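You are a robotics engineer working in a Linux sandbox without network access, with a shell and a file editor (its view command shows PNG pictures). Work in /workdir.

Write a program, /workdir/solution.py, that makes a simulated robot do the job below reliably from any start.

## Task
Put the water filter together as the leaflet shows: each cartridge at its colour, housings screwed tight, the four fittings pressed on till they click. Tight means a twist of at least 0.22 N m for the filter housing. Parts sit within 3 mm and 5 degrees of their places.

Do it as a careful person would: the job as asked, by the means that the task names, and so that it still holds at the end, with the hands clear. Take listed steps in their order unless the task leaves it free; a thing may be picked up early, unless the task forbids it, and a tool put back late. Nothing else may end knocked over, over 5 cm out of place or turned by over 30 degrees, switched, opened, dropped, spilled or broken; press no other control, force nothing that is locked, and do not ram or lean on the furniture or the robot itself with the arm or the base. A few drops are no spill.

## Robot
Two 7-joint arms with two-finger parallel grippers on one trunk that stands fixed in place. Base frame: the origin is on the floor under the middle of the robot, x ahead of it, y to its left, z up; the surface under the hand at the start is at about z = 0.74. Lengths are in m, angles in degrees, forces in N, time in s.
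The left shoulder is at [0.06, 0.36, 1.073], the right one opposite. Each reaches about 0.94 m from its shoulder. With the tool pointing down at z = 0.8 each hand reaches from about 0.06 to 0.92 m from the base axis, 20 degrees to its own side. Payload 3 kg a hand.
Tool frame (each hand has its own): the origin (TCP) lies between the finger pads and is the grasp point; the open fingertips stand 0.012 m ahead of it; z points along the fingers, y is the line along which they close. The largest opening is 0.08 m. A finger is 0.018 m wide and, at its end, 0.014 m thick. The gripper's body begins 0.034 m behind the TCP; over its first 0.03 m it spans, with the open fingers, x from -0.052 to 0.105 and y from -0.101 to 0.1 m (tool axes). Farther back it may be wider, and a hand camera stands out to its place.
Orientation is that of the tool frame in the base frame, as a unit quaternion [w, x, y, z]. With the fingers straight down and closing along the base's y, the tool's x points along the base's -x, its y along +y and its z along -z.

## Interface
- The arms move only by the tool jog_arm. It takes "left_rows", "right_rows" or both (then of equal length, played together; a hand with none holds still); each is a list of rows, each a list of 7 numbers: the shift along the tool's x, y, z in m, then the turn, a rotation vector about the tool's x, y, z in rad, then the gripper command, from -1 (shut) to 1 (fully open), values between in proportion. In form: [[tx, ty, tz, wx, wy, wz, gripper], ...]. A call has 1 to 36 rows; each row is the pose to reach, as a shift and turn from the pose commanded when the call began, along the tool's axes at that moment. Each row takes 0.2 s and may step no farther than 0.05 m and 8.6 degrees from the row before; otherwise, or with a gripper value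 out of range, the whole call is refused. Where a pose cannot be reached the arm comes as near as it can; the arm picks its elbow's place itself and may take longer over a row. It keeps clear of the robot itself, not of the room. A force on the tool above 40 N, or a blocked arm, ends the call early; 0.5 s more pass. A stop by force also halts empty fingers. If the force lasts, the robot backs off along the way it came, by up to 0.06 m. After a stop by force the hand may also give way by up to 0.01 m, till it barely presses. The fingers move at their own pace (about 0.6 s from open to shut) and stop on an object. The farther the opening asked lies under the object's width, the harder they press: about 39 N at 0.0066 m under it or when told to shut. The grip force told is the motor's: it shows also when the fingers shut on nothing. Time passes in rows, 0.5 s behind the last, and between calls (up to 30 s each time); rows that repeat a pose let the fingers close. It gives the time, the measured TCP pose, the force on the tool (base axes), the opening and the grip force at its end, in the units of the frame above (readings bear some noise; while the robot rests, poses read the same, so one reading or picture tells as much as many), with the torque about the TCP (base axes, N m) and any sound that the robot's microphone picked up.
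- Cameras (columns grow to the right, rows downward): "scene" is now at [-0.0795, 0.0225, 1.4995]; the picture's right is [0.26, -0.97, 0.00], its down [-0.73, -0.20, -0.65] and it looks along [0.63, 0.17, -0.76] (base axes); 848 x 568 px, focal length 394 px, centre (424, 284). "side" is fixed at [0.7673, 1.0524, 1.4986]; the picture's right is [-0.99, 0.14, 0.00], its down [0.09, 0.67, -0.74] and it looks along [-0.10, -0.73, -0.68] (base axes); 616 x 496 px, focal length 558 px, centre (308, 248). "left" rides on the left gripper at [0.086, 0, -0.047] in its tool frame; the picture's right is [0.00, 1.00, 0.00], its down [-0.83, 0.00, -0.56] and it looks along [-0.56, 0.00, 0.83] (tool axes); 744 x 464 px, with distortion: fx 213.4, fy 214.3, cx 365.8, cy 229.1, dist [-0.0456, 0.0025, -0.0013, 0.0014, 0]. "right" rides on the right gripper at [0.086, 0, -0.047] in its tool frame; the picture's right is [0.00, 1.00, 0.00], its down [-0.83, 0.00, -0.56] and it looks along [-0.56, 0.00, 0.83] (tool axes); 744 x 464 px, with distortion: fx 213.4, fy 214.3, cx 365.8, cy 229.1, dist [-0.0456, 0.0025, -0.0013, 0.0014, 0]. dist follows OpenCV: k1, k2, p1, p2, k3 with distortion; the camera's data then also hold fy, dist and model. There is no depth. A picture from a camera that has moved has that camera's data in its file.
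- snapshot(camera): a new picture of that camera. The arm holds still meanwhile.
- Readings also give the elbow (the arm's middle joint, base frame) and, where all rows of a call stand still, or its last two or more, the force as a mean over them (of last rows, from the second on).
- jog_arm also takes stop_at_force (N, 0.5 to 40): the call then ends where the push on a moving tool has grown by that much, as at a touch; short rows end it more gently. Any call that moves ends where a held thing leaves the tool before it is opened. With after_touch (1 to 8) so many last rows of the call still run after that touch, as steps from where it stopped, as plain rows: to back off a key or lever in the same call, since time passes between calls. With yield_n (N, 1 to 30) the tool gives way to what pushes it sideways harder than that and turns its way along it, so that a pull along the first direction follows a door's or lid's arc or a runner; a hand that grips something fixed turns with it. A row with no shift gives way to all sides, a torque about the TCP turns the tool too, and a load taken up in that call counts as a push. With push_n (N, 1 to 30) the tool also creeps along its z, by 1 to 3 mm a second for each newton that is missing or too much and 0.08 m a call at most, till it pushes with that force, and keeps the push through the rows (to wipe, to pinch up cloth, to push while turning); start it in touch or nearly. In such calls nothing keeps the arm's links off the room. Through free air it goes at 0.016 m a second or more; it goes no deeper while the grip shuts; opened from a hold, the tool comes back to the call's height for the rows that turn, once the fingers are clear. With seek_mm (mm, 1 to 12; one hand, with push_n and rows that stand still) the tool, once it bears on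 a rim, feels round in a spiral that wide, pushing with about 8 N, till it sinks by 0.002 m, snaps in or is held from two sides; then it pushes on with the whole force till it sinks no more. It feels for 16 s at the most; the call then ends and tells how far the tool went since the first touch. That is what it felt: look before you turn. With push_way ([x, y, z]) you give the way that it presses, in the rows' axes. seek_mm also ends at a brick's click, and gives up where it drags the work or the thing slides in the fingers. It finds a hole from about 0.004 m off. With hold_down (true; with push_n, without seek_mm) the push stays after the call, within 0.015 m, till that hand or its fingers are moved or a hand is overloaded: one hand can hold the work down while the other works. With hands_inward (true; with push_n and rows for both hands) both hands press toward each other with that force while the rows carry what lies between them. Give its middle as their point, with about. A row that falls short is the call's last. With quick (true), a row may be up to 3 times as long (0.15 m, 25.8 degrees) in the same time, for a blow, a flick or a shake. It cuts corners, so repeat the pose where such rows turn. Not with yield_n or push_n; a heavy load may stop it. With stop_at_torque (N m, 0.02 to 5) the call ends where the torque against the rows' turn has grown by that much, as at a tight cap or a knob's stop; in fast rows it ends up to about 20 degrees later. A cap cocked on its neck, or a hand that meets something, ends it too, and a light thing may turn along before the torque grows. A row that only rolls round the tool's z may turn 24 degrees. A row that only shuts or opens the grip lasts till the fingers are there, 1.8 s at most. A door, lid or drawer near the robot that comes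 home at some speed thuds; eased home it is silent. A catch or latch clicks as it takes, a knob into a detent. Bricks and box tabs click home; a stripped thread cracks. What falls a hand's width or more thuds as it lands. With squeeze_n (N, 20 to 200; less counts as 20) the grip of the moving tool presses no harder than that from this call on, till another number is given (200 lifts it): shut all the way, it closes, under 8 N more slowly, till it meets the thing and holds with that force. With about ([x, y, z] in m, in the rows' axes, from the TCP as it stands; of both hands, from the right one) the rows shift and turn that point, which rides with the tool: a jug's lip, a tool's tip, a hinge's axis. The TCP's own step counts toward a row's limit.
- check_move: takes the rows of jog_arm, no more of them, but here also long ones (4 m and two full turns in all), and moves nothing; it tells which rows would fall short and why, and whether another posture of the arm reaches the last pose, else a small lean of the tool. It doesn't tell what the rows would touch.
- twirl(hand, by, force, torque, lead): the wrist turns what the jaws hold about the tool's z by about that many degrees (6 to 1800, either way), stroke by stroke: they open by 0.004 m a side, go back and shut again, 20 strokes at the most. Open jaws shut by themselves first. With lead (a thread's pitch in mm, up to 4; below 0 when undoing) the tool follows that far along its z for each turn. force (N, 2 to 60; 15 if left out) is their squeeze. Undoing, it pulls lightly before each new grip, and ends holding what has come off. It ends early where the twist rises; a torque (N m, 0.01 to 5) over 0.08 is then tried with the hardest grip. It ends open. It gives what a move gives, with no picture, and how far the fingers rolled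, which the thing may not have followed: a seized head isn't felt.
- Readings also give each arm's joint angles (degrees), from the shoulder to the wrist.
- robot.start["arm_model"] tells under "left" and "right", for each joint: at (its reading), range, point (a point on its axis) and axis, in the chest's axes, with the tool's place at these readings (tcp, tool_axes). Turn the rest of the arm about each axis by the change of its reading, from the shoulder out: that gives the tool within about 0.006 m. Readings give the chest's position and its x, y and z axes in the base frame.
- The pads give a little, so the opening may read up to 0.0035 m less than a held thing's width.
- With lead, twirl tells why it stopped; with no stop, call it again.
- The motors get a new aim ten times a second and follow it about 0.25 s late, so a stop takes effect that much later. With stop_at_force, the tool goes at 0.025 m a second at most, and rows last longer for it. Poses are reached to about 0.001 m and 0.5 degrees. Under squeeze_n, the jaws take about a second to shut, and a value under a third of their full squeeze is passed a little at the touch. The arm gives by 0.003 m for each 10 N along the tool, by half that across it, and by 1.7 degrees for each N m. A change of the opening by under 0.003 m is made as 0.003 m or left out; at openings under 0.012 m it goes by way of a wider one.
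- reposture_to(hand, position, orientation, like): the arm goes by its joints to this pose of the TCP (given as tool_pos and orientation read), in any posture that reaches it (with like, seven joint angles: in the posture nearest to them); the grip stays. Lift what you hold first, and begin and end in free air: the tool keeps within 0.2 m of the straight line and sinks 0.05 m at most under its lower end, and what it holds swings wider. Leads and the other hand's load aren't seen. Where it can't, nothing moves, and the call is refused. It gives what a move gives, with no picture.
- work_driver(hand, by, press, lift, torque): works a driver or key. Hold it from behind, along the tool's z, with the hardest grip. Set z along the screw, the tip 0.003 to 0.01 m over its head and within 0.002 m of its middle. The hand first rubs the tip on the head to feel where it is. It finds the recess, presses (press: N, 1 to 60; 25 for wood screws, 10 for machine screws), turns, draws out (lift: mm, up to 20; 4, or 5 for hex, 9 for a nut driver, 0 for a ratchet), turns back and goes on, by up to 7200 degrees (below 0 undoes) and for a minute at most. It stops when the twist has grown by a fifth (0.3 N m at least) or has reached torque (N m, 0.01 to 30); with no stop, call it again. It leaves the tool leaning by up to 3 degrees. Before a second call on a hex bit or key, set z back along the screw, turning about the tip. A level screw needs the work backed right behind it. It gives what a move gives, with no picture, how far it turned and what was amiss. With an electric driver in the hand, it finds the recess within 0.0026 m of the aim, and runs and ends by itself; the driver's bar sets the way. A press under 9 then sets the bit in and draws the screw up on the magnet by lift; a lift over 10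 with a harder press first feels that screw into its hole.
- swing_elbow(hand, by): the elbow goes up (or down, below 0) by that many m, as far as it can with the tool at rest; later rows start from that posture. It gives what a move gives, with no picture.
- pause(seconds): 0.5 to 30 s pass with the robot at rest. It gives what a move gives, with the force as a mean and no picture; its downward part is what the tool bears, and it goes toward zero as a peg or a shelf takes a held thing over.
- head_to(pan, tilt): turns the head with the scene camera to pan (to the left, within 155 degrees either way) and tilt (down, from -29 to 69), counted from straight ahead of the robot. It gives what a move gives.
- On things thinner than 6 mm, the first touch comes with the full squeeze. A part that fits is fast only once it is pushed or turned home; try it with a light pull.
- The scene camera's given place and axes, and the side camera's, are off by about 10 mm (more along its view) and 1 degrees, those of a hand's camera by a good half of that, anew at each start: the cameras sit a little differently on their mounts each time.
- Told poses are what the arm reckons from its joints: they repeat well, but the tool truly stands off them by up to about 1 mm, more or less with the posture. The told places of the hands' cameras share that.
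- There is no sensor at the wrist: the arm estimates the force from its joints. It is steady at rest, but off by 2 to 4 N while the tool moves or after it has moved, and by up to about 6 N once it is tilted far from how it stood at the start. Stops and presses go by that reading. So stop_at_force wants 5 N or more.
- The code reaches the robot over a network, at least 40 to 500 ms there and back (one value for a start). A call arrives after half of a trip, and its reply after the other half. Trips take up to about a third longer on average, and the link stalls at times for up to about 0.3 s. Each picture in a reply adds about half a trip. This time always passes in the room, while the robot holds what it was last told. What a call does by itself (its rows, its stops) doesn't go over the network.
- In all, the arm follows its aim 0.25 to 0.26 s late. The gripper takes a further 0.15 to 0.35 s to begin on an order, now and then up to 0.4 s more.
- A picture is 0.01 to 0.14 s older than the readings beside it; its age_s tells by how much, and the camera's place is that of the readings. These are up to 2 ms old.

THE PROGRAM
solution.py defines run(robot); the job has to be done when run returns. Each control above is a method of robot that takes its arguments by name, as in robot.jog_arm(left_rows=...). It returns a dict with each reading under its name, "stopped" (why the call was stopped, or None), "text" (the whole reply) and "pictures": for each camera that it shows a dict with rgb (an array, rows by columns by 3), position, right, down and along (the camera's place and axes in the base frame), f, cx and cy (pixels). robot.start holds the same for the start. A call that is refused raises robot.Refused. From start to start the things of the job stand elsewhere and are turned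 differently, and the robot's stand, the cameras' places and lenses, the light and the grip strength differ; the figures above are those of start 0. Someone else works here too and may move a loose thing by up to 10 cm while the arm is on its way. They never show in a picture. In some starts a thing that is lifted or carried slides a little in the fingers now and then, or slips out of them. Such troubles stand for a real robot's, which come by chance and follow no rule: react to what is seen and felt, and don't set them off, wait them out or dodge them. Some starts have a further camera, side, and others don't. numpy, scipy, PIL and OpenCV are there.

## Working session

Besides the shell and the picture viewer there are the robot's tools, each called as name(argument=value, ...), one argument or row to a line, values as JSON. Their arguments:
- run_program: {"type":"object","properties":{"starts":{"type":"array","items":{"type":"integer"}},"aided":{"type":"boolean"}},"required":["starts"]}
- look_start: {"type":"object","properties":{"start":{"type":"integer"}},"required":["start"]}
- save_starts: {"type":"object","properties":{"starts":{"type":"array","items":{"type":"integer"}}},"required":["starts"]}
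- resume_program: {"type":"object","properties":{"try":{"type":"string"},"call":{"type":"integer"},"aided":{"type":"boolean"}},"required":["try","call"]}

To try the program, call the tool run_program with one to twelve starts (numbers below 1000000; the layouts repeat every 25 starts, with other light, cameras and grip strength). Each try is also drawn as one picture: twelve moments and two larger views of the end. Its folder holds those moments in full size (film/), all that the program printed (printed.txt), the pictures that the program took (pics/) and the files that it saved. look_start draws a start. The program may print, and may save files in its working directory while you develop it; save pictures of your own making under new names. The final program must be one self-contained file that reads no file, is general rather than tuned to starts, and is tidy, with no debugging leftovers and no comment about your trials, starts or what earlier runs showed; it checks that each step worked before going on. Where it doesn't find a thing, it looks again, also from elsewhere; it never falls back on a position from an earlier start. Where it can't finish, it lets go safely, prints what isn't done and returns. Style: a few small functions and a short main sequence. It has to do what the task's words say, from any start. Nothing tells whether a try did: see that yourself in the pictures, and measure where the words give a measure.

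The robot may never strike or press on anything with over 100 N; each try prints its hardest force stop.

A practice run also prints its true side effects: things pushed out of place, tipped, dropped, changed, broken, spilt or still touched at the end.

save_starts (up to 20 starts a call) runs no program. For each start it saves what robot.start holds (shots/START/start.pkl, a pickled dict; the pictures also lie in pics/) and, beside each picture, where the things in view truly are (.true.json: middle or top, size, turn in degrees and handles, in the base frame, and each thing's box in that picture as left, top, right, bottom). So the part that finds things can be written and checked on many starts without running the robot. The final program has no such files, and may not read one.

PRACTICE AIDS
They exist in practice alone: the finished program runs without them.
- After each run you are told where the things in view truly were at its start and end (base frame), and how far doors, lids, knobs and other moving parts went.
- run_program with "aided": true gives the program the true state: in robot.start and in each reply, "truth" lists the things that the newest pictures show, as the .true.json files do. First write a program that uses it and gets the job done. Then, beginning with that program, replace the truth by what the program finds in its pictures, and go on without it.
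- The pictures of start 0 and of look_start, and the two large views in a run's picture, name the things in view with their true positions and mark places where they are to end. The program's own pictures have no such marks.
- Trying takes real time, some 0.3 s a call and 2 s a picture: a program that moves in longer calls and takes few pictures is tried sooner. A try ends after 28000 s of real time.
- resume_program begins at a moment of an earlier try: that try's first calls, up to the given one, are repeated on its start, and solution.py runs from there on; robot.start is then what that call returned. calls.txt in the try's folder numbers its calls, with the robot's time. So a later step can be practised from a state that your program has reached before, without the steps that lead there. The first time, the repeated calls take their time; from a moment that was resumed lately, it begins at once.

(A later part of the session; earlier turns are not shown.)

```bash
cd /workdir && cat src/d_find.py
```

```text
# ---------------------------------------------------------------- finding things

MOUNT_SPREAD = np.array([0.008] * 3 + [0.012] * 3)
OVERVIEWS = np.array([[0.58, 0.36, 1.06, 0, 0], [0.5, 0.2, 1.1, -45, 0], [0.6, 0.5, 1.1, -60, 10]])
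# Poses in the base's frame.
CALIBRATION = [(-0.05, 0.03, 0.146, 0, -10), (0.05, 0.03, 0.146, -180, -10), (0, -0.02, 0.146, -90, 10)]
LOOKOUTS = [(0, 0.1, 0.2, -90, 0), (-0.28, 0.06, 0.21, -90, 0), (0.26, 0.11, 0.2, -90, -5), (0.26, 0.03, 0.2, -30, 10),
            (0.2, 0.22, 0.2, -60, -10), (-0.1, 0.2, 0.2, -120, -10), (-0.25, 0.05, 0.24, -160, 0)]


def uncovered(job, view, but=None):
    """A picture without the fingers, the load and the fitted parts, but for those under one seat."""
    clouds = [part.kind.cloud(job.seat(part)) for part in job.parts if part.fitted and part.seat[:2] != but]
    return view.without(view.fingers + clouds + ([job.load.part.kind.cloud(job.load.place(job.arm))] if job.load else []))


def search_base(job, view, middle, reach):
    for place in search([view], BASE, middle, reach, BASE.standing(job.table + BASE.rest, range(0, 360, 3))):
        return place if support([view], BASE.shape, place, BASE.grain)[0] > BASE.least else None


def find_base(job):
    """Looks for the base from high up."""
    for pose in OVERVIEWS:
        travel(job, pose)
        view = job.look()
        view = view.without(view.fingers)
        place = search_base(job, view, pose, 0.45)
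        if place is not None:
            job.base = place
            return view
    raise Trouble("the base is not in sight")


def calibrate(job):
    """Fits the hand camera's mount and the base's place together, from several sides."""
    for _ in range(3):
        job.mount[:] = 0
        views = [find_base(job)]
        for pose in CALIBRATION:
            travel(job, job.over_base(pose))
            views.append(uncovered(job, job.look()))
            job.base = refine(views, BASE.shape, job.base, [0.02, 0.02, 0.002, 3, 0, 0], (14, 10, 6, 3, 2, 1.5), MOUNT_SPREAD)
        if abs(job.base[2] - BASE.rest - TABLE) < 0.003:
            job.base[2] = TABLE + BASE.rest
        job.base = refine(views, BASE.shape, job.base, [0.02, 0.02, 0, 3, 0, 0], (2, 1.5, 1.5), MOUNT_SPREAD)
        job.bench, job.table = job.base, job.base[2] - BASE.rest
        if min(support([view], BASE.shape, job.base)[0] for view in views) > 0.25:
            return views
    raise Trouble("the pictures of the base do not agree")


def sight_base(job, view):
    """Follows the base in a new picture; False if it has moved by more than a little."""
    known, view = job.base, uncovered(job, view)
    for attempt in range(2):
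        guess = search_base(job, view, known, 0.15) if attempt else known
        if guess is not None:
            freedom = np.array([0.001, 0.001, 0, 0.3, 0, 0]) * (10 if attempt else 1)
            place = refine([view], BASE.shape, guess, freedom, (8, 5, 3, 2, 1.5, 1.5))
            if support([view], BASE.shape, place, least_seen=0.3)[0] > 0.22:
                job.base = place
                return np.linalg.norm((place - known)[:4] * [1, 1, 1, 0.003]) < 0.008
    view = find_base(job)
    job.base = refine([uncovered(job, view)], BASE.shape, job.base, [0.01, 0.01, 0, 3, 0, 0], (6, 3, 2, 1.5))
    return False


def sight(part, views, guess, any_posture=False):
    """Fits a part near a guess; True if the pictures bear it out."""
    kind, views = part.kind, [view.without(view.fingers) for view in views]
    freedom = [0.004, 0.004, 0.004 * any_posture, 8 * kind.keyed, 8 * any_posture, 8 * any_posture]
    place = refine(views, kind.shape, guess, freedom, (6, 4, 2, 1.5, 1.5))
    if any_posture and tilt_of(place) < 5 and kind is not SPOUT:
        place = refine(views, kind.shape, place * [1, 1, 1, 1, 0, 0], freedom[:4] + [0, 0], (2, 1.5))
    scores = [support([view], kind.shape, place)[0] for view in views]
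    seen = (np.median(scores) if any_posture else max(scores)) > kind.least
    if seen:
        part.place, part.lost = place, False
        part.home = part.home if part.touched else place
    return seen


def candidates(job, part, views, middle, reach, postures):
    """The likeliest places of a part round a point, but for those that other things take up."""
    ports = [BASE.shape.rims[:, :3][BASE.shape.rims[:, 1] * sign > 0] for sign in (1, -1)] + [circle(*TAP, 0, 0.012)]
    views = [uncovered(job, view, part.seat and part.seat[:2]).without(placed(port, job.base) for port in ports)
             for view in views]
    for guess in itertools.islice(search(views, part.kind, middle, reach, postures), 10):
        x, y, _ = (guess[:3] - job.bench[:3]) @ place_axes(job.bench)
        if abs(x) < 0.55 and y > -0.13 and all(np.linalg.norm((guess - other.place)[:2]) > 0.02 for other in job.loose(part)):
            yield guess


def spot(job, part, views, middle, reach, postures, any_posture=False):
    return any(sight(part, views, guess, any_posture) for guess in candidates(job, part, views, middle, reach, postures))


def spot_laid_out(job, part, views):
    """Searches for a part as it is laid out; the elbow and the spout stand in line with the knob and the stopper."""
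    kind, z = part.kind, job.table + part.kind.rest
    if not kind.keyed:
        return spot(job, part, views, job.base, 0.55, kind.standing(z))
    row = {other.kind: other.place for other in job.loose()}
    if KNOB not in row or STOPPER not in row:
        return False
    yaw = bearing(row[STOPPER] - row[KNOB])
    middle = row[KNOB][:3] + FITTINGS[kind] * heading(yaw)
    return spot(job, part, views, middle, 0.004, kind.standing(z, [yaw + 90]))


def survey(job, views):
    """Goes from lookout to lookout till all parts are found."""
    wanted = sorted(job.parts, key=lambda part: part.kind.keyed)
    for count, pose in enumerate(LOOKOUTS, 1):
        travel(job, job.over_base(pose))
        views.append(job.look())
        if count >= 3:
            wanted = [part for part in wanted if not spot_laid_out(job, part, views)]
            if not wanted:
                return
    for part in wanted:
        hunt(job, part)


def views_round(job, point, height, count):
    """Takes pictures of a point from several sides."""
    outward = (point[:3] - job.arm.shoulder) * [1, 1, 0]
    above, front = point[:3] - unit(outward) * max(np.linalg.norm(outward) - 0.68, 0), heading(job.bench[3] + 90)
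    above += front * max(0.03, 0.06 - (above - job.bench[:3]) @ front)
    poses = np.array([[*above[:2], job.table + height, azimuth, 0] for azimuth in AZIMUTHS])
    costs = np.minimum(pose_costs(job, poses, None, job.arm.width), 1000)
    for _ in range(count):
        pose = poses[costs.argmin()]
        costs += 30 * np.maximum(1 - np.abs(wrapped(AZIMUTHS - pose[3])) / 80, 0)
        travel(job, pose)
        yield job.look()


def inspect(job, part, guess):
    """Settles by close pictures from three sides whether a part is near a guess, and how it lies."""
    kind, middle = part.kind, part.kind.cloud(guess).mean(0)
    views = list(views_round(job, middle, 0.18, 3))
    tilts = (0, 15, 30, 45, 60, 75) if kind is SEAL else (0, 75, 90, 105)
    postures = kind.resting(job.table + np.arange(0, 0.055, 0.006), tilts, 8)
    if kind.posts[0][2] > 0.04:
        postures = postures[place_axes(postures)[:, :, 2] @ place_axes(guess)[:, 2] > 0.85]
    if not spot(job, part, views, middle, 0.024, postures, any_posture=True):
        return False
    top = place_axes(part.place)[:, 2]
    if part.kind in CARTRIDGES.values() and tilt_of(part.place) > 45 and top @ heading(job.bench[3] + 110) < 0:
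        part.place = np.r_[part.place[:3] + 0.09 * top, 0, part.place[4:] * (1 - 180 / tilt_of(part.place))]
    return True


def hunt(job, part):
    """Looks for a part that may lie anyhow: round where it was last, then from the lookouts."""
    def views():
        if part.place is not None:
            yield from views_round(job, part.place, 0.26, 2)
        for pose in LOOKOUTS:
            travel(job, job.over_base(pose))
            yield job.look()

    tilts = (0, 30, 55) if part.kind is SEAL else (0, 90)
    part.lost, postures = True, part.kind.resting(job.table + np.array([0, 0.017, 0.036]), tilts, 8)
    for view in views():
        for guess in itertools.islice(candidates(job, part, [view], view.eye, 0.36, postures), 3):
            if sight(Part(part.kind), [view], guess) and inspect(job, part, guess):
                return
    raise Trouble("it is not in sight")


def follow(job, part, view):
    """Finds a part again in a new picture, where it was or near there."""
    known = part.place
    turns = range(-40, 41, 10) if part.kind.keyed else [0]
    postures = np.array([[0, 0, known[2], known[3] + turn, *known[4:]] for turn in turns])
    return sight(part, [view], known) or spot(job, part, [view], known, 0.13, postures)


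def slid(place, arm, slides):
    """The place of the load after it has slid (ahead, sideways, up) and pitched between the jaws."""
    side = heading(arm.pose[3] + 90)
    turns = slides[:, 3:] * side
    origins = place[:3] - arm.position + slides[:, :3] @ [np.cross(side, UP), side, UP]
    origins = np.einsum("nij,nj->ni", turned(np.radians(turns)), origins)
    return np.c_[arm.position + origins, np.full(len(slides), place[3]), place[4:] + turns[:, :2]]


def sight_load(job, view):
    """Measures how the load sits in the jaws; False if it has slid. Fittings are too small for that."""
    arm, load, kind = job.arm, job.load, job.load.part.kind
    if arm.width < 0.002:
        raise Trouble("the hand is empty")
    if kind in FITTINGS:
        return True
    known, spread = load.place(arm), np.array([0.002, 0.0007, 0.006, 8])
    views = [view.without(view.fingers if kind is SEAL else [])]
    slides = np.array(list(itertools.product([-0.003, 0, 0.003], [0], np.arange(-0.03, 0.007, 0.002), range(-30, 31, 5))))
    guesses = slid(known, arm, slides)
    scores = support(views, kind.shape, guesses, 0.002, least_seen=0.4) - 0.003 * ((slides / spread) ** 2).sum(1)
    places = [refine(views, kind.shape, guess, slid(guess, arm, np.diag(spread)) - guess)
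              for guess in [known, *guesses[np.argsort(-scores)[:2]]]]
    scores = support(views, kind.shape, places, least_seen=0.4) + [0.03, 0, 0]
    place = places[scores.argmax()]
    if scores.max() < kind.least:
        raise Trouble("it sits askew in the hand")
    if np.linalg.norm((place - known) * [1, 1, 1, 0, 0.0005, 0.0005]) < 0.0025:
        return True
    load.origin, load.axes = (place[:3] - arm.position) @ arm.axes, arm.axes.T @ place_axes(place)
    return False
```

```bash
cd /workdir && cat src/e_steps.py; cat dev/log.py
```

```text
# ---------------------------------------------------------------- taking and putting

FEELERS = sorted((0.0011 * (i * heading(0) + j * heading(60)) for i in range(-3, 4) for j in range(-3, 4)),
                 key=lambda offset: (round(np.linalg.norm(offset), 5), bearing(offset)))[:31]


def approach(job, part):
    """Comes down over a part, looking on the way; plans anew if it is not where it was."""
    for _ in range(5):
        if part.lost:
            hunt(job, part)
        elif part.kind is SPOUT and tilt_of(part.place) < 10:
            sight(part, list(views_round(job, part.place, 0.18, 3)), part.place, any_posture=True)
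        way, known = plan(job, part), part.place
        job.arm.jaws = (way.grip[5] + part.kind.play) / 0.04 - 1
        for height in (0.11, 0.045):
            travel(job, lifted(way.pick(part), height))
            view = job.look()
            part.lost = not follow(job, part, view)
            if part.lost or np.linalg.norm((part.place - known)[:3]) > 0.008:
                break
            for other in job.loose(part):
                if height > 0.1 and not other.kind.rest and np.linalg.norm((other.place - known)[:2]) < 0.2:
                    follow(job, other, view)
        else:
            return way
    raise Trouble("it does not stay in one place")


def take(job, part, way):
    """Grips a part and lifts it clear."""
    arm, pose = job.arm, way.pick(part)
    arm.go(lifted(pose, 0.035))
    if arm.move(lifted(pose, 0.004), speed=0.025, stop_at_force=8):
        arm.move(pose, speed=0.006, stop_at_force=8)
    if arm.position[2] > pose[2] + 0.0025:
        raise Trouble("the fingers met something")
    origin, axes = in_hand(way.grip)
    origin += (pose[:3] - arm.position) @ arm.axes * [1, 0, 1]
    if abs(arm.grip(0, squeeze_n=20 if part.kind is SEAL else 200) - way.grip[5]) > 0.003:
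        raise Trouble("the grip missed")
    job.load, part.touched = Load(part, origin, axes, pose, arm.width), True
    arm.go(lifted(pose, 0.02), speed=0.03)


def align(job, part, way):
    """Carries the load low to the front of the base, then over where it goes; gives the pose that it has there."""
    def goal():
        return job.load.pose_for(way.put(job, part))

    def settled():
        view = job.look()
        return sight_load(job, view) & (way.spot is not None or view.eye[2] < job.base[2] + 0.04 or sight_base(job, view))

    if way.spot is None and part.kind is not SEAL:
        porch = goal() + [*(0.1 - part.seat[1]) * heading(job.base[3] + 90), 0, 0]
        porch[2] = safe_heights(job, porch[None])[0]
        travel(job, porch)
        settled()
    for _ in range(5):
        travel(job, lifted(goal(), 0.014 + (part.kind.entry if way.spot is None else 0.014) * (part.kind is not SEAL)))
        if settled():
            return goal()
    raise Trouble("it does not come into line")


def press(arm, pose, force, speed=0.008):
    """Pushes down on a pose till the force is there; gives the height that is left over it."""
    arm.move(lifted(pose, -0.004 - force / 1500), speed=speed, stop_at_force=force)
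    if not arm.stopped:
        arm.go(lifted(pose, 0.002))
    elif "force" not in arm.stopped:
        raise Trouble(arm.stopped)
    return arm.position[2] - pose[2]


def feel_in(arm, home, force, slack):
    """Lowers the load till it is within the slack of home, trying round the spot where it meets a rim."""
    for offset in FEELERS:
        pose = home + np.r_[offset, 0, 0]
        arm.go(lifted(pose, 0.019), speed=0.05)
        if press(arm, pose, force, 0.012) < slack:
            return pose
        arm.go(lifted(arm.pose, 0.019 + home[2] - arm.position[2]), speed=0.05)
    raise Trouble("it does not go in")


def let_go(job, play=RELEASE, rise=0.04):
    job.arm.grip(job.arm.width + play)
    if job.load:
        job.load.part.place, job.load = job.load.place(job.arm), None
    job.arm.go(lifted(job.arm.pose, rise), speed=0.08)


def back_off(job, part):
    """After a mishap: puts back what the hand still holds, lets go and rises. The part has to be found anew."""
    arm, load = job.arm, job.load
    part.lost = True
    if load and "left the tool" not in (arm.stopped or "") and arm.width > 0.002:
        with contextlib.suppress(Trouble):
            arm.go(lifted(arm.pose, 0.02), speed=0.05)
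            travel(job, lifted(load.source, 0.04))
            part.lost = abs(press(arm, load.source, 8, 0.02)) > 0.003
    let_go(job, 0.01 + (max(load.width - arm.width, 0) if load else 0), 0.06)


# ---------------------------------------------------------------- the leaflet's steps

def sight_seal(job, part):
    """How the seal lies on its collar."""
    job.arm.go(job.over_base([*part.seat[:2], 0.046, -90, 0]))
    view = job.look()
    sight_base(job, view)
    views, seat = [view.without(view.fingers)], job.seat(part)
    places = [refine(views, SEAL.shape, seat + [0, 0, height, 0, 0, 0], [0.004, 0.004, 0.004, 0, 10, 10],
                     (12, 8, 6, 4, 2, 1.5, 1.5)) for height in (0.002, 0.012)]
    scores = support(views, SEAL.shape, places)
    place = places[scores.argmax()]
    if scores.max() < 0.15 or np.linalg.norm((place - seat)[:2]) > 0.01:
        raise Trouble("it is not on its collar")
    return place


def fit_seal(job, part, home):
    """Lays the seal on its collar, levels it and strips it down with the fingertips."""
    arm = job.arm
    arm.move(home, speed=0.012, stop_at_force=8)
    let_go(job, SEAL.play, 0.025)
    arm.jaws = 0.042 / 0.04 - 1
    ring = sight_seal(job, part)
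    for _ in range(4):
        turn = wrapped(2 * (bearing(ring[4:]) - job.base[3] + 90)) / 2 * (tilt_of(ring) > 3)
        pose = job.over_base([*part.seat[:2], 0.0163, np.clip(turn, -58, 58) - 90, 0])
        for width, height in ((0.042, 0.01), (0.051, 0)):
            arm.go(lifted(pose, 0.028))
            arm.grip(width)
            left = press(arm, lifted(pose, height), 32, 0.01)
        arm.go(lifted(pose, 0.028))
        ring = sight_seal(job, part)
        if left < 0.0018 and ring[2] < job.seat(part)[2] + 0.002 and tilt_of(ring) < 4:
            return
    raise Trouble("it does not go down the collar")


def fit_cartridge(job, part, home):
    feel_in(job.arm, home, 32, 0.004)
    let_go(job, 0.01)


def fit_housing(job, part, home):
    """Sets the housing on its collar and screws it down in strokes till the twist is there."""
    arm, turn = job.arm, 0
    arm.move(lifted(home, 0.02), speed=0.025, stop_at_force=8)
    feel_in(arm, home, 8, 0.0135)
    let_go(job, 0.013, 0.012)
    for _ in range(16):
        start = job.over_base([*part.seat[:2], 0.096, -32, 0])
        arm.grip(0.068)
        arm.go(start, spin=110, quick=True)
        if abs(arm.grip(0) - HOUSING.grips[0][5]) > 0.003:
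            raise Trouble("the grip missed")
        arm.move(arm.pose - [0, 0, 0, 116, 0], spin=100 if turn < 680 else 25, push_n=10, stop_at_torque=0.5)
        stroke = wrapped(start[3] - arm.pose[3])
        turn += stroke
        if arm.stopped and stroke < 6:
            break
    else:
        raise Trouble("it does not come tight")
    if not part.seat[0]:
        draw_nearer(job)
    let_go(job, 0.012)
    return turn


def draw_nearer(job):
    """Slides the base a little towards the shoulder by its middle housing: fitting the elbow takes a long reach."""
    arm = job.arm
    arm.grip(0.068)
    arm.go(job.over_base([0, 0, 0.085, -90, 0]))
    arm.grip(0)
    shift = 0.028 * heading(bearing(arm.shoulder - job.base[:3]))
    arm.go(arm.pose + [*shift, 0, 0], speed=0.02)
    arm.go(arm.pose - [*shift / 28, 0, 0])
    job.base = job.base + [*shift * 26 / 28, 0, 0, 0]


def fit_fitting(job, part, home):
    """Presses a fitting in till it clicks; where the fingers come down too far for that, it grips higher."""
    arm = job.arm
    arm.clicked = False
    pose = feel_in(arm, home, 8, 0.006)
    outward = np.r_[heading(bearing(pose[:3] - arm.shoulder)), 0, 0]
    for slants in ((0.0015, 0), (0.0015, 0.003), (0.0015, -0.0015)):
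        for slant in slants:
            press(arm, pose + slant * outward, 33)
            if arm.clicked:
                return let_go(job)
        arm.grip(arm.width + RELEASE)
        arm.go(lifted(pose, arm.position[2] - pose[2] + 0.004))
        arm.grip(0)
    raise Trouble("it does not click")


FITTERS = {SEAL: fit_seal, HOUSING: fit_housing, **dict.fromkeys(CARTRIDGES.values(), fit_cartridge),
           **dict.fromkeys(FITTINGS, fit_fitting)}


def confirm(job, part):
    """Looks at the base from the front: where it now stands, and whether the part has stayed in its seat."""
    travel(job, job.over_base([0.8 * part.seat[0], 0.07, 0.15, -90, 0]))
    view = job.look()
    part.fitted = True
    sight_base(job, view)
    return sight(Part(part.kind), [view], job.seat(part))


def install(job, part):
    """Brings a part to its seat, by way of other places if need be, and starts over after a mishap."""
    for _ in range(8):
        try:
            way = approach(job, part)
            take(job, part, way)
            home = align(job, part, way)
            if way.spot is None:
                FITTERS[part.kind](job, part, home)
                part.fitted = True
                return part.kind is SEAL or confirm(job, part)
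            feel_in(job.arm, home, 8, 0.006)
            let_go(job, 0.01)
            part.place = way.put(job, part)
        except Trouble as trouble:
            print(f"{part.kind.name}: {trouble}")
            back_off(job, part)
    raise Trouble("it could not be fitted")


def in_order(job):
    """The parts step by step, each with its seat; within a step, those in front go first."""
    for step in map(list, LEAFLET):
        while step:
            kinds, front = [kind for kind, _ in step], placed(np.array([-0.1, 0.3, 0]), job.base)
            part = min((part for part in job.parts if part.kind in kinds and not part.seat),
                       key=lambda part: np.linalg.norm(part.place[:3] - front))
            _, part.seat = step.pop(kinds.index(part.kind))
            yield part


def run(robot):
    other = Arm(robot, "right")
    other.move(lifted(other.pose, 0.08))
    other.move(np.array([0.35, -0.4, 1.15, 0, 0]))
    job = Job(robot)
    survey(job, calibrate(job))
    for part in in_order(job):
        install(job, part)
    travel(job, OVERVIEWS[0])

# ================= development logging (not part of the final program)
import pickle, functools, traceback, time
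np.set_printoptions(precision=4, suppress=True, linewidth=200)
_L = open('log.txt', 'w'); _S = dict(n=0, snaps=[], truth=None, job=None, clock=0, seen={}, part=None)
def log(*a): print('%4d %4.0f' % (_S['n'], _S['clock']), *a, file=_L, flush=True)
def r3(x, k=3): return np.round(np.asarray(x, float), k).tolist()
def pl(p): return '[%.4f %.4f %.4f %.0f %.0f %.0f]' % tuple(p)
class _R:
    def __init__(s, r): s.r, s.start, s.Refused = r, r.start, r.Refused
    def __getattr__(s, k):
        def f(**kw):
            o = getattr(s.r, k)(**kw); _S['n'] += 1; _S['clock'] = o.get('clock', _S['clock']); _S['last'] = o
            h = [l for l in o.get('text', '').splitlines() if l.startswith('heard')]
            st = (o.get('stopped') or '').split('hand): ')[-1]
            if h or (st and not ('stop_at_force' in kw and 'changed' in st) and 'torque' not in st): log('  !!', {a: b for a, b in kw.items() if 'rows' not in a}, st[:40], h, r3(o.get('left_tool_pos', [])), o.get('left_ft_force'), o.get('left_gripper_width'))
            return o
        return f
NAMES = {'seal': 'housing seal', 'housing': 'filter housing', 'yellow cartridge': 'sediment', 'black cartridge': 'carbon', 'green cartridge': 'mineral', 'base': 'filter base'}
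CEN = {'elbow': [.0055, 0, .018], 'spout': [.0165, 0, .054], 'base': [-.004, 0, -.009], 'seal': [0, 0, 0], 'housing': [0, 0, .054], 'stopper': [0, 0, .0135], 'knob': [0, 0, .0095]}
def true_of(kind, p):
    T = [t for t in _S['truth'] or [] if NAMES.get(kind.name, kind.name) in t['name']]
    if not T: return ''
    c = placed(np.array(CEN.get(kind.name, [0, 0, .045])), p)
    t = min(T, key=lambda t: np.linalg.norm(t['centre'] - c))
    return 'err %s%s tilt %s' % (r3((c - t['centre']) * 1000, 1), ' yaw %.1f' % wrapped(p[3] - t['yaw'] - (180 if kind is BASE else 270)) if kind.keyed else '', t['tilt'])
_look = Job.look
def _look2(job):
    v = _look(job); o = _S['last']; _S['job'] = job; _S['truth'] = o.get('truth'); v.n = _S['n']; P = _S['part']
    _S['snaps'].append(dict(o['pictures']['left'], n=_S['n'], tool=(job.arm.position, job.arm.axes), w=job.arm.width, truth=o.get('truth'), mount=job.mount.copy(), base=job.base, bench=job.bench, part=P and P.kind.name,
                            place=P and P.place, load=job.load.place(job.arm) if job.load else None,
                            parts=[dict(vars(p), kind=p.kind.name) for p in job.parts], held=job.load and dict(vars(job.load), part=job.parts.index(job.load.part))))
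    for t in o.get('truth') or []:
        old = _S['seen'].setdefault(t['name'], [])
        if not any(np.linalg.norm(np.array(t['centre']) - c) < .004 for c in old):
            if len(old) >= (3 if 'housing' in t['name'] else 1) and not (P and P.touched and not P.lost and NAMES.get(P.kind.name, P.kind.name) in t['name']):
                log('MOVED', t['name'], t['centre'], t['yaw'], t['tilt'], 'from', min(old, key=lambda c: np.linalg.norm(np.array(t['centre']) - c)))
            old.append(t['centre'])
    return v
Job.look = _look2
def wrap(name, after=None, before=None):
    f = globals()[name]
    @functools.wraps(f)
    def g(*a, **k):
        if before: before(*a, **k)
        t = time.process_time(); r = f(*a, **k); _S['dt'] = time.process_time() - t
        if after: after(r, *a, **k)
        return r
    globals()[name] = g
    for k in FITTERS:
        if FITTERS[k] is f: FITTERS[k] = g
def _sup(views, kind, p, **k): return r3([support([v.without(v.fingers)], kind.shape, p, **k)[0] for v in views][-3:], 2)
wrap('calibrate', lambda r, job: log('calibrated', job.mount, pl(job.base), true_of(BASE, job.base), _sup(r, BASE, job.base)))
wrap('sight', lambda r, part, views, guess, any_posture=False: log('  sight', part.kind.name, 'ok' if r else 'NO', pl(part.place if r else guess), _sup(views, part.kind, part.place if r else guess), true_of(part.kind, part.place if r else guess)))
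wrap('sight_base', lambda r, job, v: log('  base', 'ok' if r else 'SHIFTED', r3(job.base[:4], 4), _sup([uncovered(job, v)], BASE, job.base, least_seen=.3), true_of(BASE, job.base)))
wrap('plan', lambda r, job, part: log('  plan', r3(r.grip), 'pick', r3(r.pick(part)[3:], 0), r.spot is not None and pl(r.spot), round(r.put_yaw), '%.0fs' % _S['dt']))
wrap('press', lambda r, arm, pose, force, *a: log('  press', force, 'left %.1f' % (r * 1000)))
wrap('take', lambda r, job, part, way: log('  taken', job.load.width, job.arm.width))
wrap('fit_housing', lambda r, *a: log('  turned', r))
wrap('sight_seal', lambda r, job, part: log('  ring', r3((r - job.seat(part))[:3] * 1000, 1), r3(r[4:], 0), true_of(SEAL, r)))
wrap('sight_load', lambda r, job, v: log('  load', 'ok' if r else 'SLID', _S['before'], job.arm.width, '' if r else pl(job.load.place(job.arm)) + true_of(job.load.part.kind, job.load.place(job.arm))),
     lambda job, v: _S.update(before=(r3(support([v], job.load.part.kind.shape, job.load.place(job.arm), least_seen=.4), 2), true_of(job.load.part.kind, job.load.place(job.arm)))))
wrap('hunt', lambda r, job, part: log('  found', pl(part.place), '%.0fs' % _S['dt']), lambda job, part: log('HUNT', part.kind.name))
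wrap('back_off', None, lambda job, part: log('TROUBLE', traceback.format_exc().splitlines()[-1][:70]))
wrap('find_base', None, lambda job: log('FIND BASE'))
wrap('install', None, lambda job, part: (_S.update(part=part), log('=====', part.kind.name, part.seat)))
_install = install
def install(job, part):
    if part.kind.name.split()[-1] in SKIP: return
    try: _install(job, part)
    except Trouble as t: log('GIVEN UP', t); print(part.kind.name, t)
SKIP = ()
_move = Arm.move
def _move2(arm, *g, **k):
    a = arm.pose; r = _move(arm, *g, **k)
    if 'push_n' in k and (k['spin'] < 50 or not r): log('  stroke %.1f z %.4f' % (wrapped(a[3] - arm.pose[3]), arm.position[2]), r, _S['last']['left_ft_torque'][2])
    return r
Arm.move = _move2
_run = run
def restore(robot, d):
    job = Job(robot); job.mount[:] = d['mount']; job.base, job.bench = np.array(d['base']), np.array(d['bench']); K = {k.name: k for k, _ in sum(LEAFLET,[])}
    job.parts = [Part(**{k: K[x] if k == 'kind' else np.array(x) if k in ('place', 'home') and x is not None else x for k, x in p.items()}) for p in d['parts']]
    if d['held']: job.load = Load(**{k: job.parts[x] if k == 'part' else x if k == 'width' else np.array(x) for k, x in d['held'].items()})
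    job.arm.jaws = -1 if d['held'] else job.arm.width / .04 - 1
    return job
def run(robot):
    try: _run(_R(robot))
    except Exception: log(traceback.format_exc()); print(traceback.format_exc()[-200:])
    if _S['job']: print('fitted', sum(p.fitted for p in _S['job'].parts))
    pickle.dump(_S['snaps'], open('views.pkl', 'wb'))
```

View /workdir/start0/pics/000_side.png

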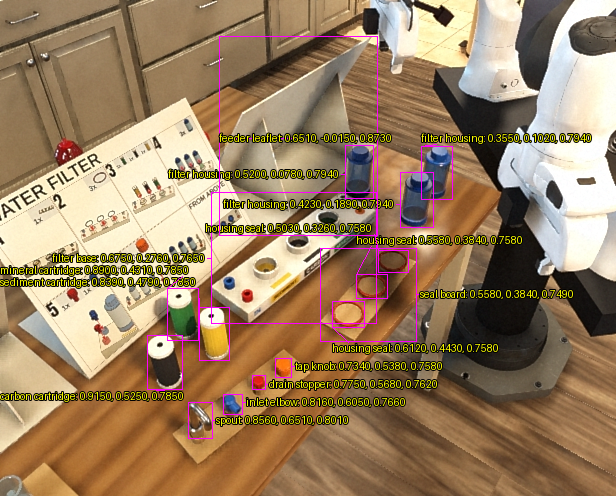

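```bash
cd /workdir && cat tmp/lib2.py tmp/sub.py tmp/pic.py tmp/mkres.py tmp/plan3.py tmp/pall.sh; cat lg.sh lf.sh; ls runs | tail -30; ls shots | head -50
```

```text
import pickle,glob,time,sys,os,json
os.environ['OPENBLAS_NUM_THREADS']='1'
exec(''.join(open(f).read() for f in sorted(glob.glob('/workdir/src/*.py'),key=lambda f:f.replace('b2','bz'))))
np.set_printoptions(precision=4,suppress=True,linewidth=170)
KINDS={k.name:k for k,_ in sum(LEAFLET,[])}
class FA:
    def __init__(s,d): s.position,s.axes=d['tool']; s.width=d['w']; s.shoulder=np.array([.06,.36,1.073]); s.aim,s.aim_axes=s.position,s.axes
    unwound=Arm.unwound; pose=Arm.pose
def mk(d,m=None):
    v=View(d,FA(d),d['mount'].copy() if m is None else m); v.d=d; return v
def loadrun(r):
    f=glob.glob('/workdir/runs/%s*/views.pkl'%r)[0]; return {d['n']:d for d in pickle.load(open(f,'rb'))}
def mkjob(d):
    job=Job.__new__(Job); job.arm=FA(d); job.mount=d['mount']; job.base=d['base']; job.bench=d['bench']; job.table=.74
    job.parts=[Part(**dict(p,kind=KINDS[p['kind']])) for p in d['parts']]
    job.load=d['held'] and Load(**dict(d['held'],part=job.parts[d['held']['part']])); return job
def draw(v,items,k=3,crop=None,size=130):
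    im=cv2.resize((v.rgb*(.6+.4*v.free[...,None])).astype(np.uint8)[...,::-1],None,fx=k,fy=k,interpolation=cv2.INTER_CUBIC)
    for o,p in items:
        e,pt=o.outline((v.eye-p[:3])@place_axes(p)); e=placed(e,p); mid,inw=v.normals(e); f,ok=v.trace(e,pt,1.5)
        for q,n,g in zip(mid,inw,ok):
            P=lambda q:tuple(np.round((q+.5)*k-.5).astype(int).clip(-9999,9999).tolist())
            cv2.circle(im,P(q),1,(0,255,0) if g.any() else (255,0,255),-1)
    if crop is not None:
        c=(v.pixels(np.array(crop))*k).astype(int); s=int(size*k)//2; im=np.pad(im,((s,s),(s,s),(0,0))); c=np.clip(c,0,np.array(im.shape[1::-1])-2*s); im=im[c[1]:c[1]+2*s,c[0]:c[0]+2*s]
    return im[::-1,::-1].copy()
def sheet(ims,cols,f='/workdir/tmp/a.png'):
    ims=list(ims)
    while len(ims)%cols: ims.append(ims[0]*0)
    cv2.imwrite(f,np.vstack([np.hstack(ims[i:i+cols]) for i in range(0,len(ims),cols)]))
def layout(s):
    T={}
    for f in glob.glob(f'/workdir/shots/{s}/pics/*.true.json'):
        for t in json.load(open(f))['things']: T[(t['name'],tuple(t['centre']))]=t
    T=list(T.values()); job=Job.__new__(Job); job.arm=FA(dict(tool=(np.array([.5,.4,1.]),tool_axes(np.zeros(5))),w=.08)); job.table=.74; job.load=None
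    b=[t for t in T if t['name']=='filter base'][0]; job.base=job.bench=np.array([*(b['centre'][:2]+.004*heading(b['yaw']+180)[:2]),.774,b['yaw']+180,0,0])
    N={'seal':'housing seal','housing':'filter housing','yellow cartridge':'sediment','black cartridge':'carbon','green cartridge':'mineral'}
    job.parts=[]
    for k,_ in sum(LEAFLET,[]):
        t=[t for t in T if N.get(k.name,k.name) in t['name']][0]; T.remove(t); yaw=wrapped(t['yaw']+270) if k.keyed else 0
        p=np.array([*(t['centre'][:2]-{'elbow':.0055,'spout':.0165}.get(k.name,0)*heading(yaw)[:2]),.74+k.rest,yaw,0,0]); job.parts.append(Part(k,p,p))
    return job
def sub(f,*pairs):
    f='/workdir/'+f; s=open(f).read()
    for a,b in zip(pairs[::2],pairs[1::2]):
        if isinstance(a,tuple): i=s.index(a[0]); j=s.index(a[1],i); s=s[:i]+b+s[j:]
        else: assert a in s,(f,a); s=s.replace(a,b)
    open(f,'w').write(s)
import os,glob
from PIL import Image
def g(run,n):
    """picture of my call number n"""
    d=glob.glob(f'/workdir/runs/{run}*')[0]
    snaps=[int(l.split()[0]) for l in open(d+'/calls.txt') if 'snapshot' in l]
    files=sorted((f for f in os.listdir(d+'/pics') if f.endswith('_left.png') and not f.startswith('000')),key=lambda f:int(f.split('_')[0]))
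    return Image.open(d+'/pics/'+files[snaps.index(n)]).convert('RGB')
def grid(ims,cols,f='/workdir/tmp/a.png',box=None,k=1):
    ims=[im.rotate(180) for im in ims]
    if box: ims=[im.crop(box) for im in ims]
    ims=[im.resize((int(im.width*k),int(im.height*k)),Image.BICUBIC) for im in ims]
    w,h=ims[0].size; W=Image.new('RGB',(w*cols,h*((len(ims)+cols-1)//cols)))
    for i,im in enumerate(ims): W.paste(im,((i%cols)*w,(i//cols)*h))
    W.save(f)
"""mkres.py RUN N -> dev/state.py holding the job state at snapshot N"""
import sys,pickle,glob,numpy as np
D={d['n']:d for d in pickle.load(open(glob.glob('/workdir/runs/%s*/views.pkl'%sys.argv[1])[0],'rb'))}
d=D[int(sys.argv[2])]
def cv(x):
    if isinstance(x,np.ndarray): return x.tolist()
    if isinstance(x,dict): return {k:cv(v) for k,v in x.items()}
    if isinstance(x,(list,tuple)): return [cv(v) for v in x]
    if isinstance(x,np.generic): return x.item()
    return x
open('/workdir/dev/state.py','w').write('\nSTATE = %r\n'%cv({k:d[k] for k in('mount','base','bench','parts','held')}))
exec(open('/workdir/tmp/lib2.py').read())
def setpose(job,pose): job.arm.position=job.arm.aim=pose[:3]; job.arm.axes=job.arm.aim_axes=tool_axes(pose)
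def route(job,goal):
    start,goal=job.arm.pose,job.arm.unwound(goal)
    det=[start[:2] + 0.1 * heading(job.bench[3] + turn)[:2] for turn in range(0, 181, 30)]
    way,_=min([course(job,start,goal)]+[course(job,start,goal,b) for b in det],key=lambda p:p[1]); setpose(job,goal)
    low=(way[:,None,:3]+(job.load.origin+job.load.part.kind.cloud(np.zeros(6))@job.load.axes.T)@tool_axes(way).swapaxes(1,2))[...,2].min(1)-.74
    return '%.2f/%.2f'%(low.mean(),low.max())
for s in map(int,sys.argv[1:]):
    job=layout(s); t0=time.time(); out=[]
    for part in in_order(job):
        kind,seat=part.kind,part.seat
        for _ in range(4):
            try: way=plan(job,part)
            except Trouble: out.append(kind.name+' NO ROOM'); break
            pk=way.pick(part); job.load=Load(part,*in_hand(way.grip),pk,way.grip[5]); part.touched=True; job.arm.width=way.grip[5]; pt=job.load.pose_for(way.put(job,part))
            c=[pose_costs(job,p[None],part,way.grip[5]+w)[0] for p,w in((pk,kind.play),(pt,RELEASE))]
            setpose(job,lifted(pk,.02)); r=''
            if way.spot is None and kind is not SEAL:
                porch=pt+[*(.1-seat[1])*heading(job.base[3]+90),0,0]; porch[2]=safe_heights(job,porch[None])[0]; r=route(job,porch)
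            r+=' '+route(job,lifted(pt,kind.entry+.014))
            out.append('%s p%.0f az %.0f>%.0f c %.0f,%.0f %s%s'%(kind.name[:6],pk[4],wrapped(pk[3]-job.base[3]),wrapped(pt[3]-job.base[3]),*c,r,'' if way.spot is None else ' STAGE')); job.load=None
            if way.spot is None: break
            part.place=way.put(job,part)
        part.fitted=True
        if kind is HOUSING and not seat[0]: job.base=job.base+[*.026*heading(bearing(job.arm.shoulder-job.base[:3])),0,0,0]
    print('==',s,'%.0fs'%(time.time()-t0),' | '.join(out[int(os.environ.get('F',0)):]),flush=True)
cd /workdir; (python tmp/plan3.py $(seq 0 12) > tmp/p1.txt &  python tmp/plan3.py $(seq 13 24) > tmp/p2.txt; wait); cat tmp/p1.txt tmp/p2.txt > tmp/p.txt; python - <<'E'
import re
for l in open('/workdir/tmp/p.txt'):
    P=l.split('|'); o=' |'.join(p.strip() for p in P if 'NO ROOM' in p or ('seal' not in p and max(map(float,re.search(r' c ([\w.]+),([\w.]+)',p).groups()))>=9) or ('STAGE' in p and 'elbow' not in p))
    if o or l.count('STAGE')!=1: print(l[:5],o,l.count('STAGE'))
E
#!/bin/bash
sed -E 's/np.int64//g; s/, / /g; s/ +/ /g; s/stop_at_//; s/cartridge/cart/' /workdir/runs/$1*/log.txt | cut -c1-${2:-150}
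#!/bin/bash
# condensed log from a section on: lf.sh RUN PATTERN [width]
./lg.sh $1 ${3:-160} | awk -v p="$2" '$0~p{f=1} f' | awk '/ press 8/{if(s=="") s=$1" press8:"; s=s" "$NF; next} {if(s!=""){print s}; s=""; print} END{if(s!="")print s}' | grep -v 'MOVED.*board'
020_start39
020_start41
020_start46
021_start3
022_start3
023_start3
024_start3
025_start0
025_start14
025_start21
025_start4
026_start14
027_start14
028_start14
029_start21
030_start14
031_start0
031_start14
031_start21
031_start4
032_start0
032_start14
032_start21
032_start4
032_start7
032_start9
033_start7
034_start14
035_start14
036_start14
0
1
10
11
12
13
14
15
16
17
18
19
2
20
21
22
23
24
3
4
5
6
7
8
9
```

```bash
cd /workdir && cat dev/e15.py dev/e16.py; ./lg.sh 036 | tail -20; df -h /workdir | tail -1; du -sh runs
```

```text
def run(robot):
    L=Arm(robot,'left')
    def show(tag,name='filter housing'):
        d=robot.snapshot(camera='left')
        t=min(things(d,name),key=lambda t:np.linalg.norm(np.array(t['centre'])-L.p))
        b=things(d,'filter base')
        print(tag,'az %.1f'%split(L.R,0)[0],L.p,t['tilt'],t['foot_top_z'],t['yaw'],b and (b[0]['centre'],b[0]['yaw']))
    show('0')
    for k,by in enumerate((100,600,600,100)):
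        L.call('twirl',hand='left',by=by,force=30,torque=.3,lead=4); print(L.last['text'].split('left_tool_pos')[0][:500], [l for l in L.last['text'].split('\n') if not l.startswith(('left_','right_','chest','head ','clock'))],L.last['stopped'],L.last['left_ft_force'],L.last['left_gripper_width']); show(k)
    print(list(L.last))
def run(robot):
    L=Arm(robot,'left'); rep=Arm.rep; Arm.rep=lambda s,t='':None
    def show(tag,name='filter housing'):
        d=robot.snapshot(camera='left')
        t=min(things(d,name),key=lambda t:np.linalg.norm(np.array(t['centre'])-L.p))
        b=things(d,'filter base')
        print(tag,'az %.1f'%split(L.R,0)[0],L.p[2],L.last['left_ft_torque'][2],L.last['left_ft_force'],t['foot_top_z'],t['yaw'],b and (b[0]['yaw']),(L.last['stopped'] or '')[:30],L.extra())
    L.jog([[0,0,0,0,0,0,op(.07)]]); L.g=op(.07); p=L.p.copy(); p[2]=.872; L.go(p,down(0),hold=2); L.jog([[0,0,0,0,0,0,-1]],squeeze_n=200); L.g=-1; show('0')
    L.jog([[0,0,0,0,0,0,-1]]*8,push_n=10); show('push')
    for k in range(2):
        L.jog([[0,0,0,0,0,np.radians(3*j),-1] for j in range(1,9)],push_n=10,stop_at_torque=.3); show('slow')
    for k in range(4):
        L.jog([[0,0,0,0,0,np.radians(j),-1] for j in (2,4,4,4)],push_n=10); show('on')
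    for k in range(5):
        L.jog([[0,0,0,0,0,np.radians(j),-1] for j in (2,4,4,4)],push_n=28); show('hard')
 31 616 turn [0.686 0.296 0.832] -166.0 0 [0.6856 0.2957 0.8704] [0.06 -0.11 0.17] [-2.2 -1.7 8.6] None
 36 629 stroke 115.9 z 0.8699 True 0.28
 37 629 turn [0.686 0.296 0.833] 79.0 1 [0.6859 0.2956 0.8699] [-0.01 -0.25 0.28] [-1.3 -3.4 8.6] None
 42 642 stroke 116.0 z 0.8688 True 0.21
 43 642 turn [0.686 0.296 0.833] -36.0 0 [0.6858 0.2958 0.8688] [0.03 -0.08 0.21] [-0.9 -0.3 9.4] None
 45 644 pull [0.686 0.296 0.833] -37.0 0 [0.6858 0.2958 0.8688] [0.03 -0.08 0.16] [-0.9 -0.3 9.5] None
 47 645 pull [0.686 0.296 0.833] -37.0 0 [0.6856 0.2959 0.8688] [0.01 -0.18 0.11] [1.4 -1.5 7.2] None
 49 646 pull [0.686 0.296 0.833] -37.0 0 [0.6855 0.2958 0.8688] [-0.12 -0.3 0.09] [2.5 -1.6 5.1] None
 51 648 pull [0.686 0.296 0.833] -37.0 0 [0.6854 0.2959 0.8689] [-0.09 -0.24 0.08] [2.6 -2.7 3.8] None
 53 649 pull [0.686 0.296 0.833] -37.0 0 [0.6857 0.296 0.8689] [-0.12 -0.21 0.08] [2.3 -2.8 2.1] None
 55 650 pull [0.686 0.296 0.833] -37.0 0 [0.6856 0.2956 0.8692] [0.0 -0.13 0.07] [2.9 -1.8 0.9] None
 57 652 pull [0.686 0.296 0.834] -37.0 1 [0.6858 0.2959 0.8699] [-0.09 -0.11 0.05] [2.6 -2.3 0.6] None
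 59 653 MOVED filter housing [0.686 0.296 0.836] -37.0 1 from [0.686 0.295 0.832]
 59 653 pull [0.686 0.296 0.836] -37.0 1 [0.6857 0.2961 0.8724] [-0.03 -0.26 -0.03] [3.1 -1.0 -0.5] None
 61 655 pull [0.686 0.296 0.837] -37.0 1 [0.6859 0.2961 0.8731] [-0.07 -0.11 -0.04] [2.3 0.0 0.1] None
 63 656 pull [0.685 0.296 0.837] -37.0 0 [0.6854 0.2955 0.8739] [-0.02 -0.18 0.06] [3.7 0.3 0.2] None
 65 658 pull [0.686 0.296 0.838] -37.0 1 [0.6855 0.2957 0.8745] [-0.05 -0.12 0.04] [2.8 0.2 -0.1] None
 66 659 !! {'force': 30} the force on the tool passed its limit a [] [0.685 0.296 0.876] [-3.2 0.0 3.5] 0.0546
 67 659 MOVED filter housing [0.685 0.296 0.843] -37.0 0 from [0.686 0.296 0.836]
 67 659 pull [0.685 0.296 0.843] -37.0 0 [0.6847 0.2955 0.8765] [0.09 -0.03 0.04] [-3.2 0.0 3.5] stopped in row 3 (left hand): the force on the tool p
/dev/vda        252G  4.8G   77G   6% /
2.9G	runs
```

```bash
cd /workdir && ls -t dev | head -5; cat dev/$(ls -t dev | grep '^x' | head -1); ./lg.sh 036 | head -20;  ./lg.sh 035 | tail -12
```

```text
x3.py
state.py
x2.py
log.py
x1.py

def _run(robot):
    job = restore(robot, STATE); arm = job.arm; part = job.load.part; job.load=None
    def truth(tag):
        o=_S.get('last'); job.look(); t=min([t for t in _S['truth'] if 'filter housing' in t['name']], key=lambda t: np.linalg.norm(t['centre'][:2]-job.base[:2]))
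        log(tag, t['centre'], t['yaw'], t['tilt'], r3(arm.position,4), o and o['left_ft_torque'], o and o['left_ft_force'], o and o.get('stopped'))
    truth('start')
    for _ in range(8):
        start = job.over_base([*part.seat[:2], 0.096, -32, 0])
        arm.grip(0.068)
        arm.go(start, spin=110, quick=True)
        arm.grip(0)
        arm.move(arm.pose - [0, 0, 0, 116, 0], spin=100 if _<6 else 27, push_n=10, stop_at_torque=0.5)
        truth('turn')
        if arm.stopped: break
    for k in range(14):
        arm.move(lifted(arm.pose,.001), speed=.005, stop_at_force=30); truth('pull')
        if arm.stopped: break
    _S['job']=None
 1 0 start [0.686 0.295 0.832] 169.0 0 [0.6856 0.2951 0.8697] None None None
 6 577 turn [0.686 0.296 0.833] 53.0 0 [0.6857 0.2954 0.8704] [0.0 -0.06 0.28] [0.3 -1.9 9.5] None
 11 584 turn [0.686 0.296 0.832] -64.0 0 [0.686 0.2959 0.87] [0.15 -0.22 0.28] [-0.7 -0.2 10.6] None
 16 593 turn [0.686 0.296 0.833] -180.0 0 [0.686 0.2958 0.8698] [-0.03 -0.21 0.17] [-0.1 -1.0 10.5] None
 21 601 turn [0.686 0.296 0.832] 65.0 0 [0.6858 0.2954 0.8701] [0.12 0.09 0.17] [-0.5 -2.1 9.7] None
 26 608 turn [0.686 0.296 0.832] -51.0 0 [0.6859 0.2962 0.8698] [0.11 0.02 0.11] [1.5 -0.1 9.2] None
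 31 616 turn [0.686 0.296 0.832] -166.0 0 [0.6856 0.2957 0.8704] [0.06 -0.11 0.17] [-2.2 -1.7 8.6] None
 36 629 stroke 115.9 z 0.8699 True 0.28
 37 629 turn [0.686 0.296 0.833] 79.0 1 [0.6859 0.2956 0.8699] [-0.01 -0.25 0.28] [-1.3 -3.4 8.6] None
 42 642 stroke 116.0 z 0.8688 True 0.21
 43 642 turn [0.686 0.296 0.833] -36.0 0 [0.6858 0.2958 0.8688] [0.03 -0.08 0.21] [-0.9 -0.3 9.4] None
 45 644 pull [0.686 0.296 0.833] -37.0 0 [0.6858 0.2958 0.8688] [0.03 -0.08 0.16] [-0.9 -0.3 9.5] None
 47 645 pull [0.686 0.296 0.833] -37.0 0 [0.6856 0.2959 0.8688] [0.01 -0.18 0.11] [1.4 -1.5 7.2] None
 49 646 pull [0.686 0.296 0.833] -37.0 0 [0.6855 0.2958 0.8688] [-0.12 -0.3 0.09] [2.5 -1.6 5.1] None
 51 648 pull [0.686 0.296 0.833] -37.0 0 [0.6854 0.2959 0.8689] [-0.09 -0.24 0.08] [2.6 -2.7 3.8] None
 53 649 pull [0.686 0.296 0.833] -37.0 0 [0.6857 0.296 0.8689] [-0.12 -0.21 0.08] [2.3 -2.8 2.1] None
 55 650 pull [0.686 0.296 0.833] -37.0 0 [0.6856 0.2956 0.8692] [0.0 -0.13 0.07] [2.9 -1.8 0.9] None
 57 652 pull [0.686 0.296 0.834] -37.0 1 [0.6858 0.2959 0.8699] [-0.09 -0.11 0.05] [2.6 -2.3 0.6] None
 59 653 MOVED filter housing [0.686 0.296 0.836] -37.0 1 from [0.686 0.295 0.832]
 59 653 pull [0.686 0.296 0.836] -37.0 1 [0.6857 0.2961 0.8724] [-0.03 -0.26 -0.03] [3.1 -1.0 -0.5] None
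 30 647 stroke 14.1 z 0.8698 True 0.25
 31 647 turn [0.686 0.296 0.833] 49.0 0 [0.686 0.2952 0.8698] [-0.06 -0.15 0.25] [-2.5 -2.6 9.3] None
 32 649 stroke 14.0 z 0.8697 True 0.23
 33 649 turn [0.686 0.296 0.832] 35.0 0 [0.6858 0.2954 0.8697] [-0.07 0.06 0.23] [-1.8 -1.5 11.4] None
 34 650 stroke 14.0 z 0.8698 True 0.15
 35 650 turn [0.686 0.296 0.833] 21.0 0 [0.6861 0.2955 0.8698] [-0.1 -0.03 0.15] [-1.7 -0.3 9.5] None
 36 652 stroke 13.9 z 0.8697 True 0.19
 37 652 turn [0.686 0.296 0.832] 7.0 0 [0.6858 0.2953 0.8697] [-0.25 -0.04 0.19] [-1.2 -2.6 8.7] None
 38 654 stroke 14.0 z 0.8697 True 0.06
 39 654 turn [0.686 0.296 0.832] -7.0 0 [0.6854 0.2953 0.8697] [-0.17 0.2 0.06] [-0.7 -1.4 11.9] None
 40 655 stroke 14.1 z 0.8697 True 0.2
 41 655 turn [0.686 0.296 0.832] -21.0 0 [0.6855 0.2958 0.8697] [-0.04 -0.06 0.2] [-1.8 -2.0 9.9] None
```

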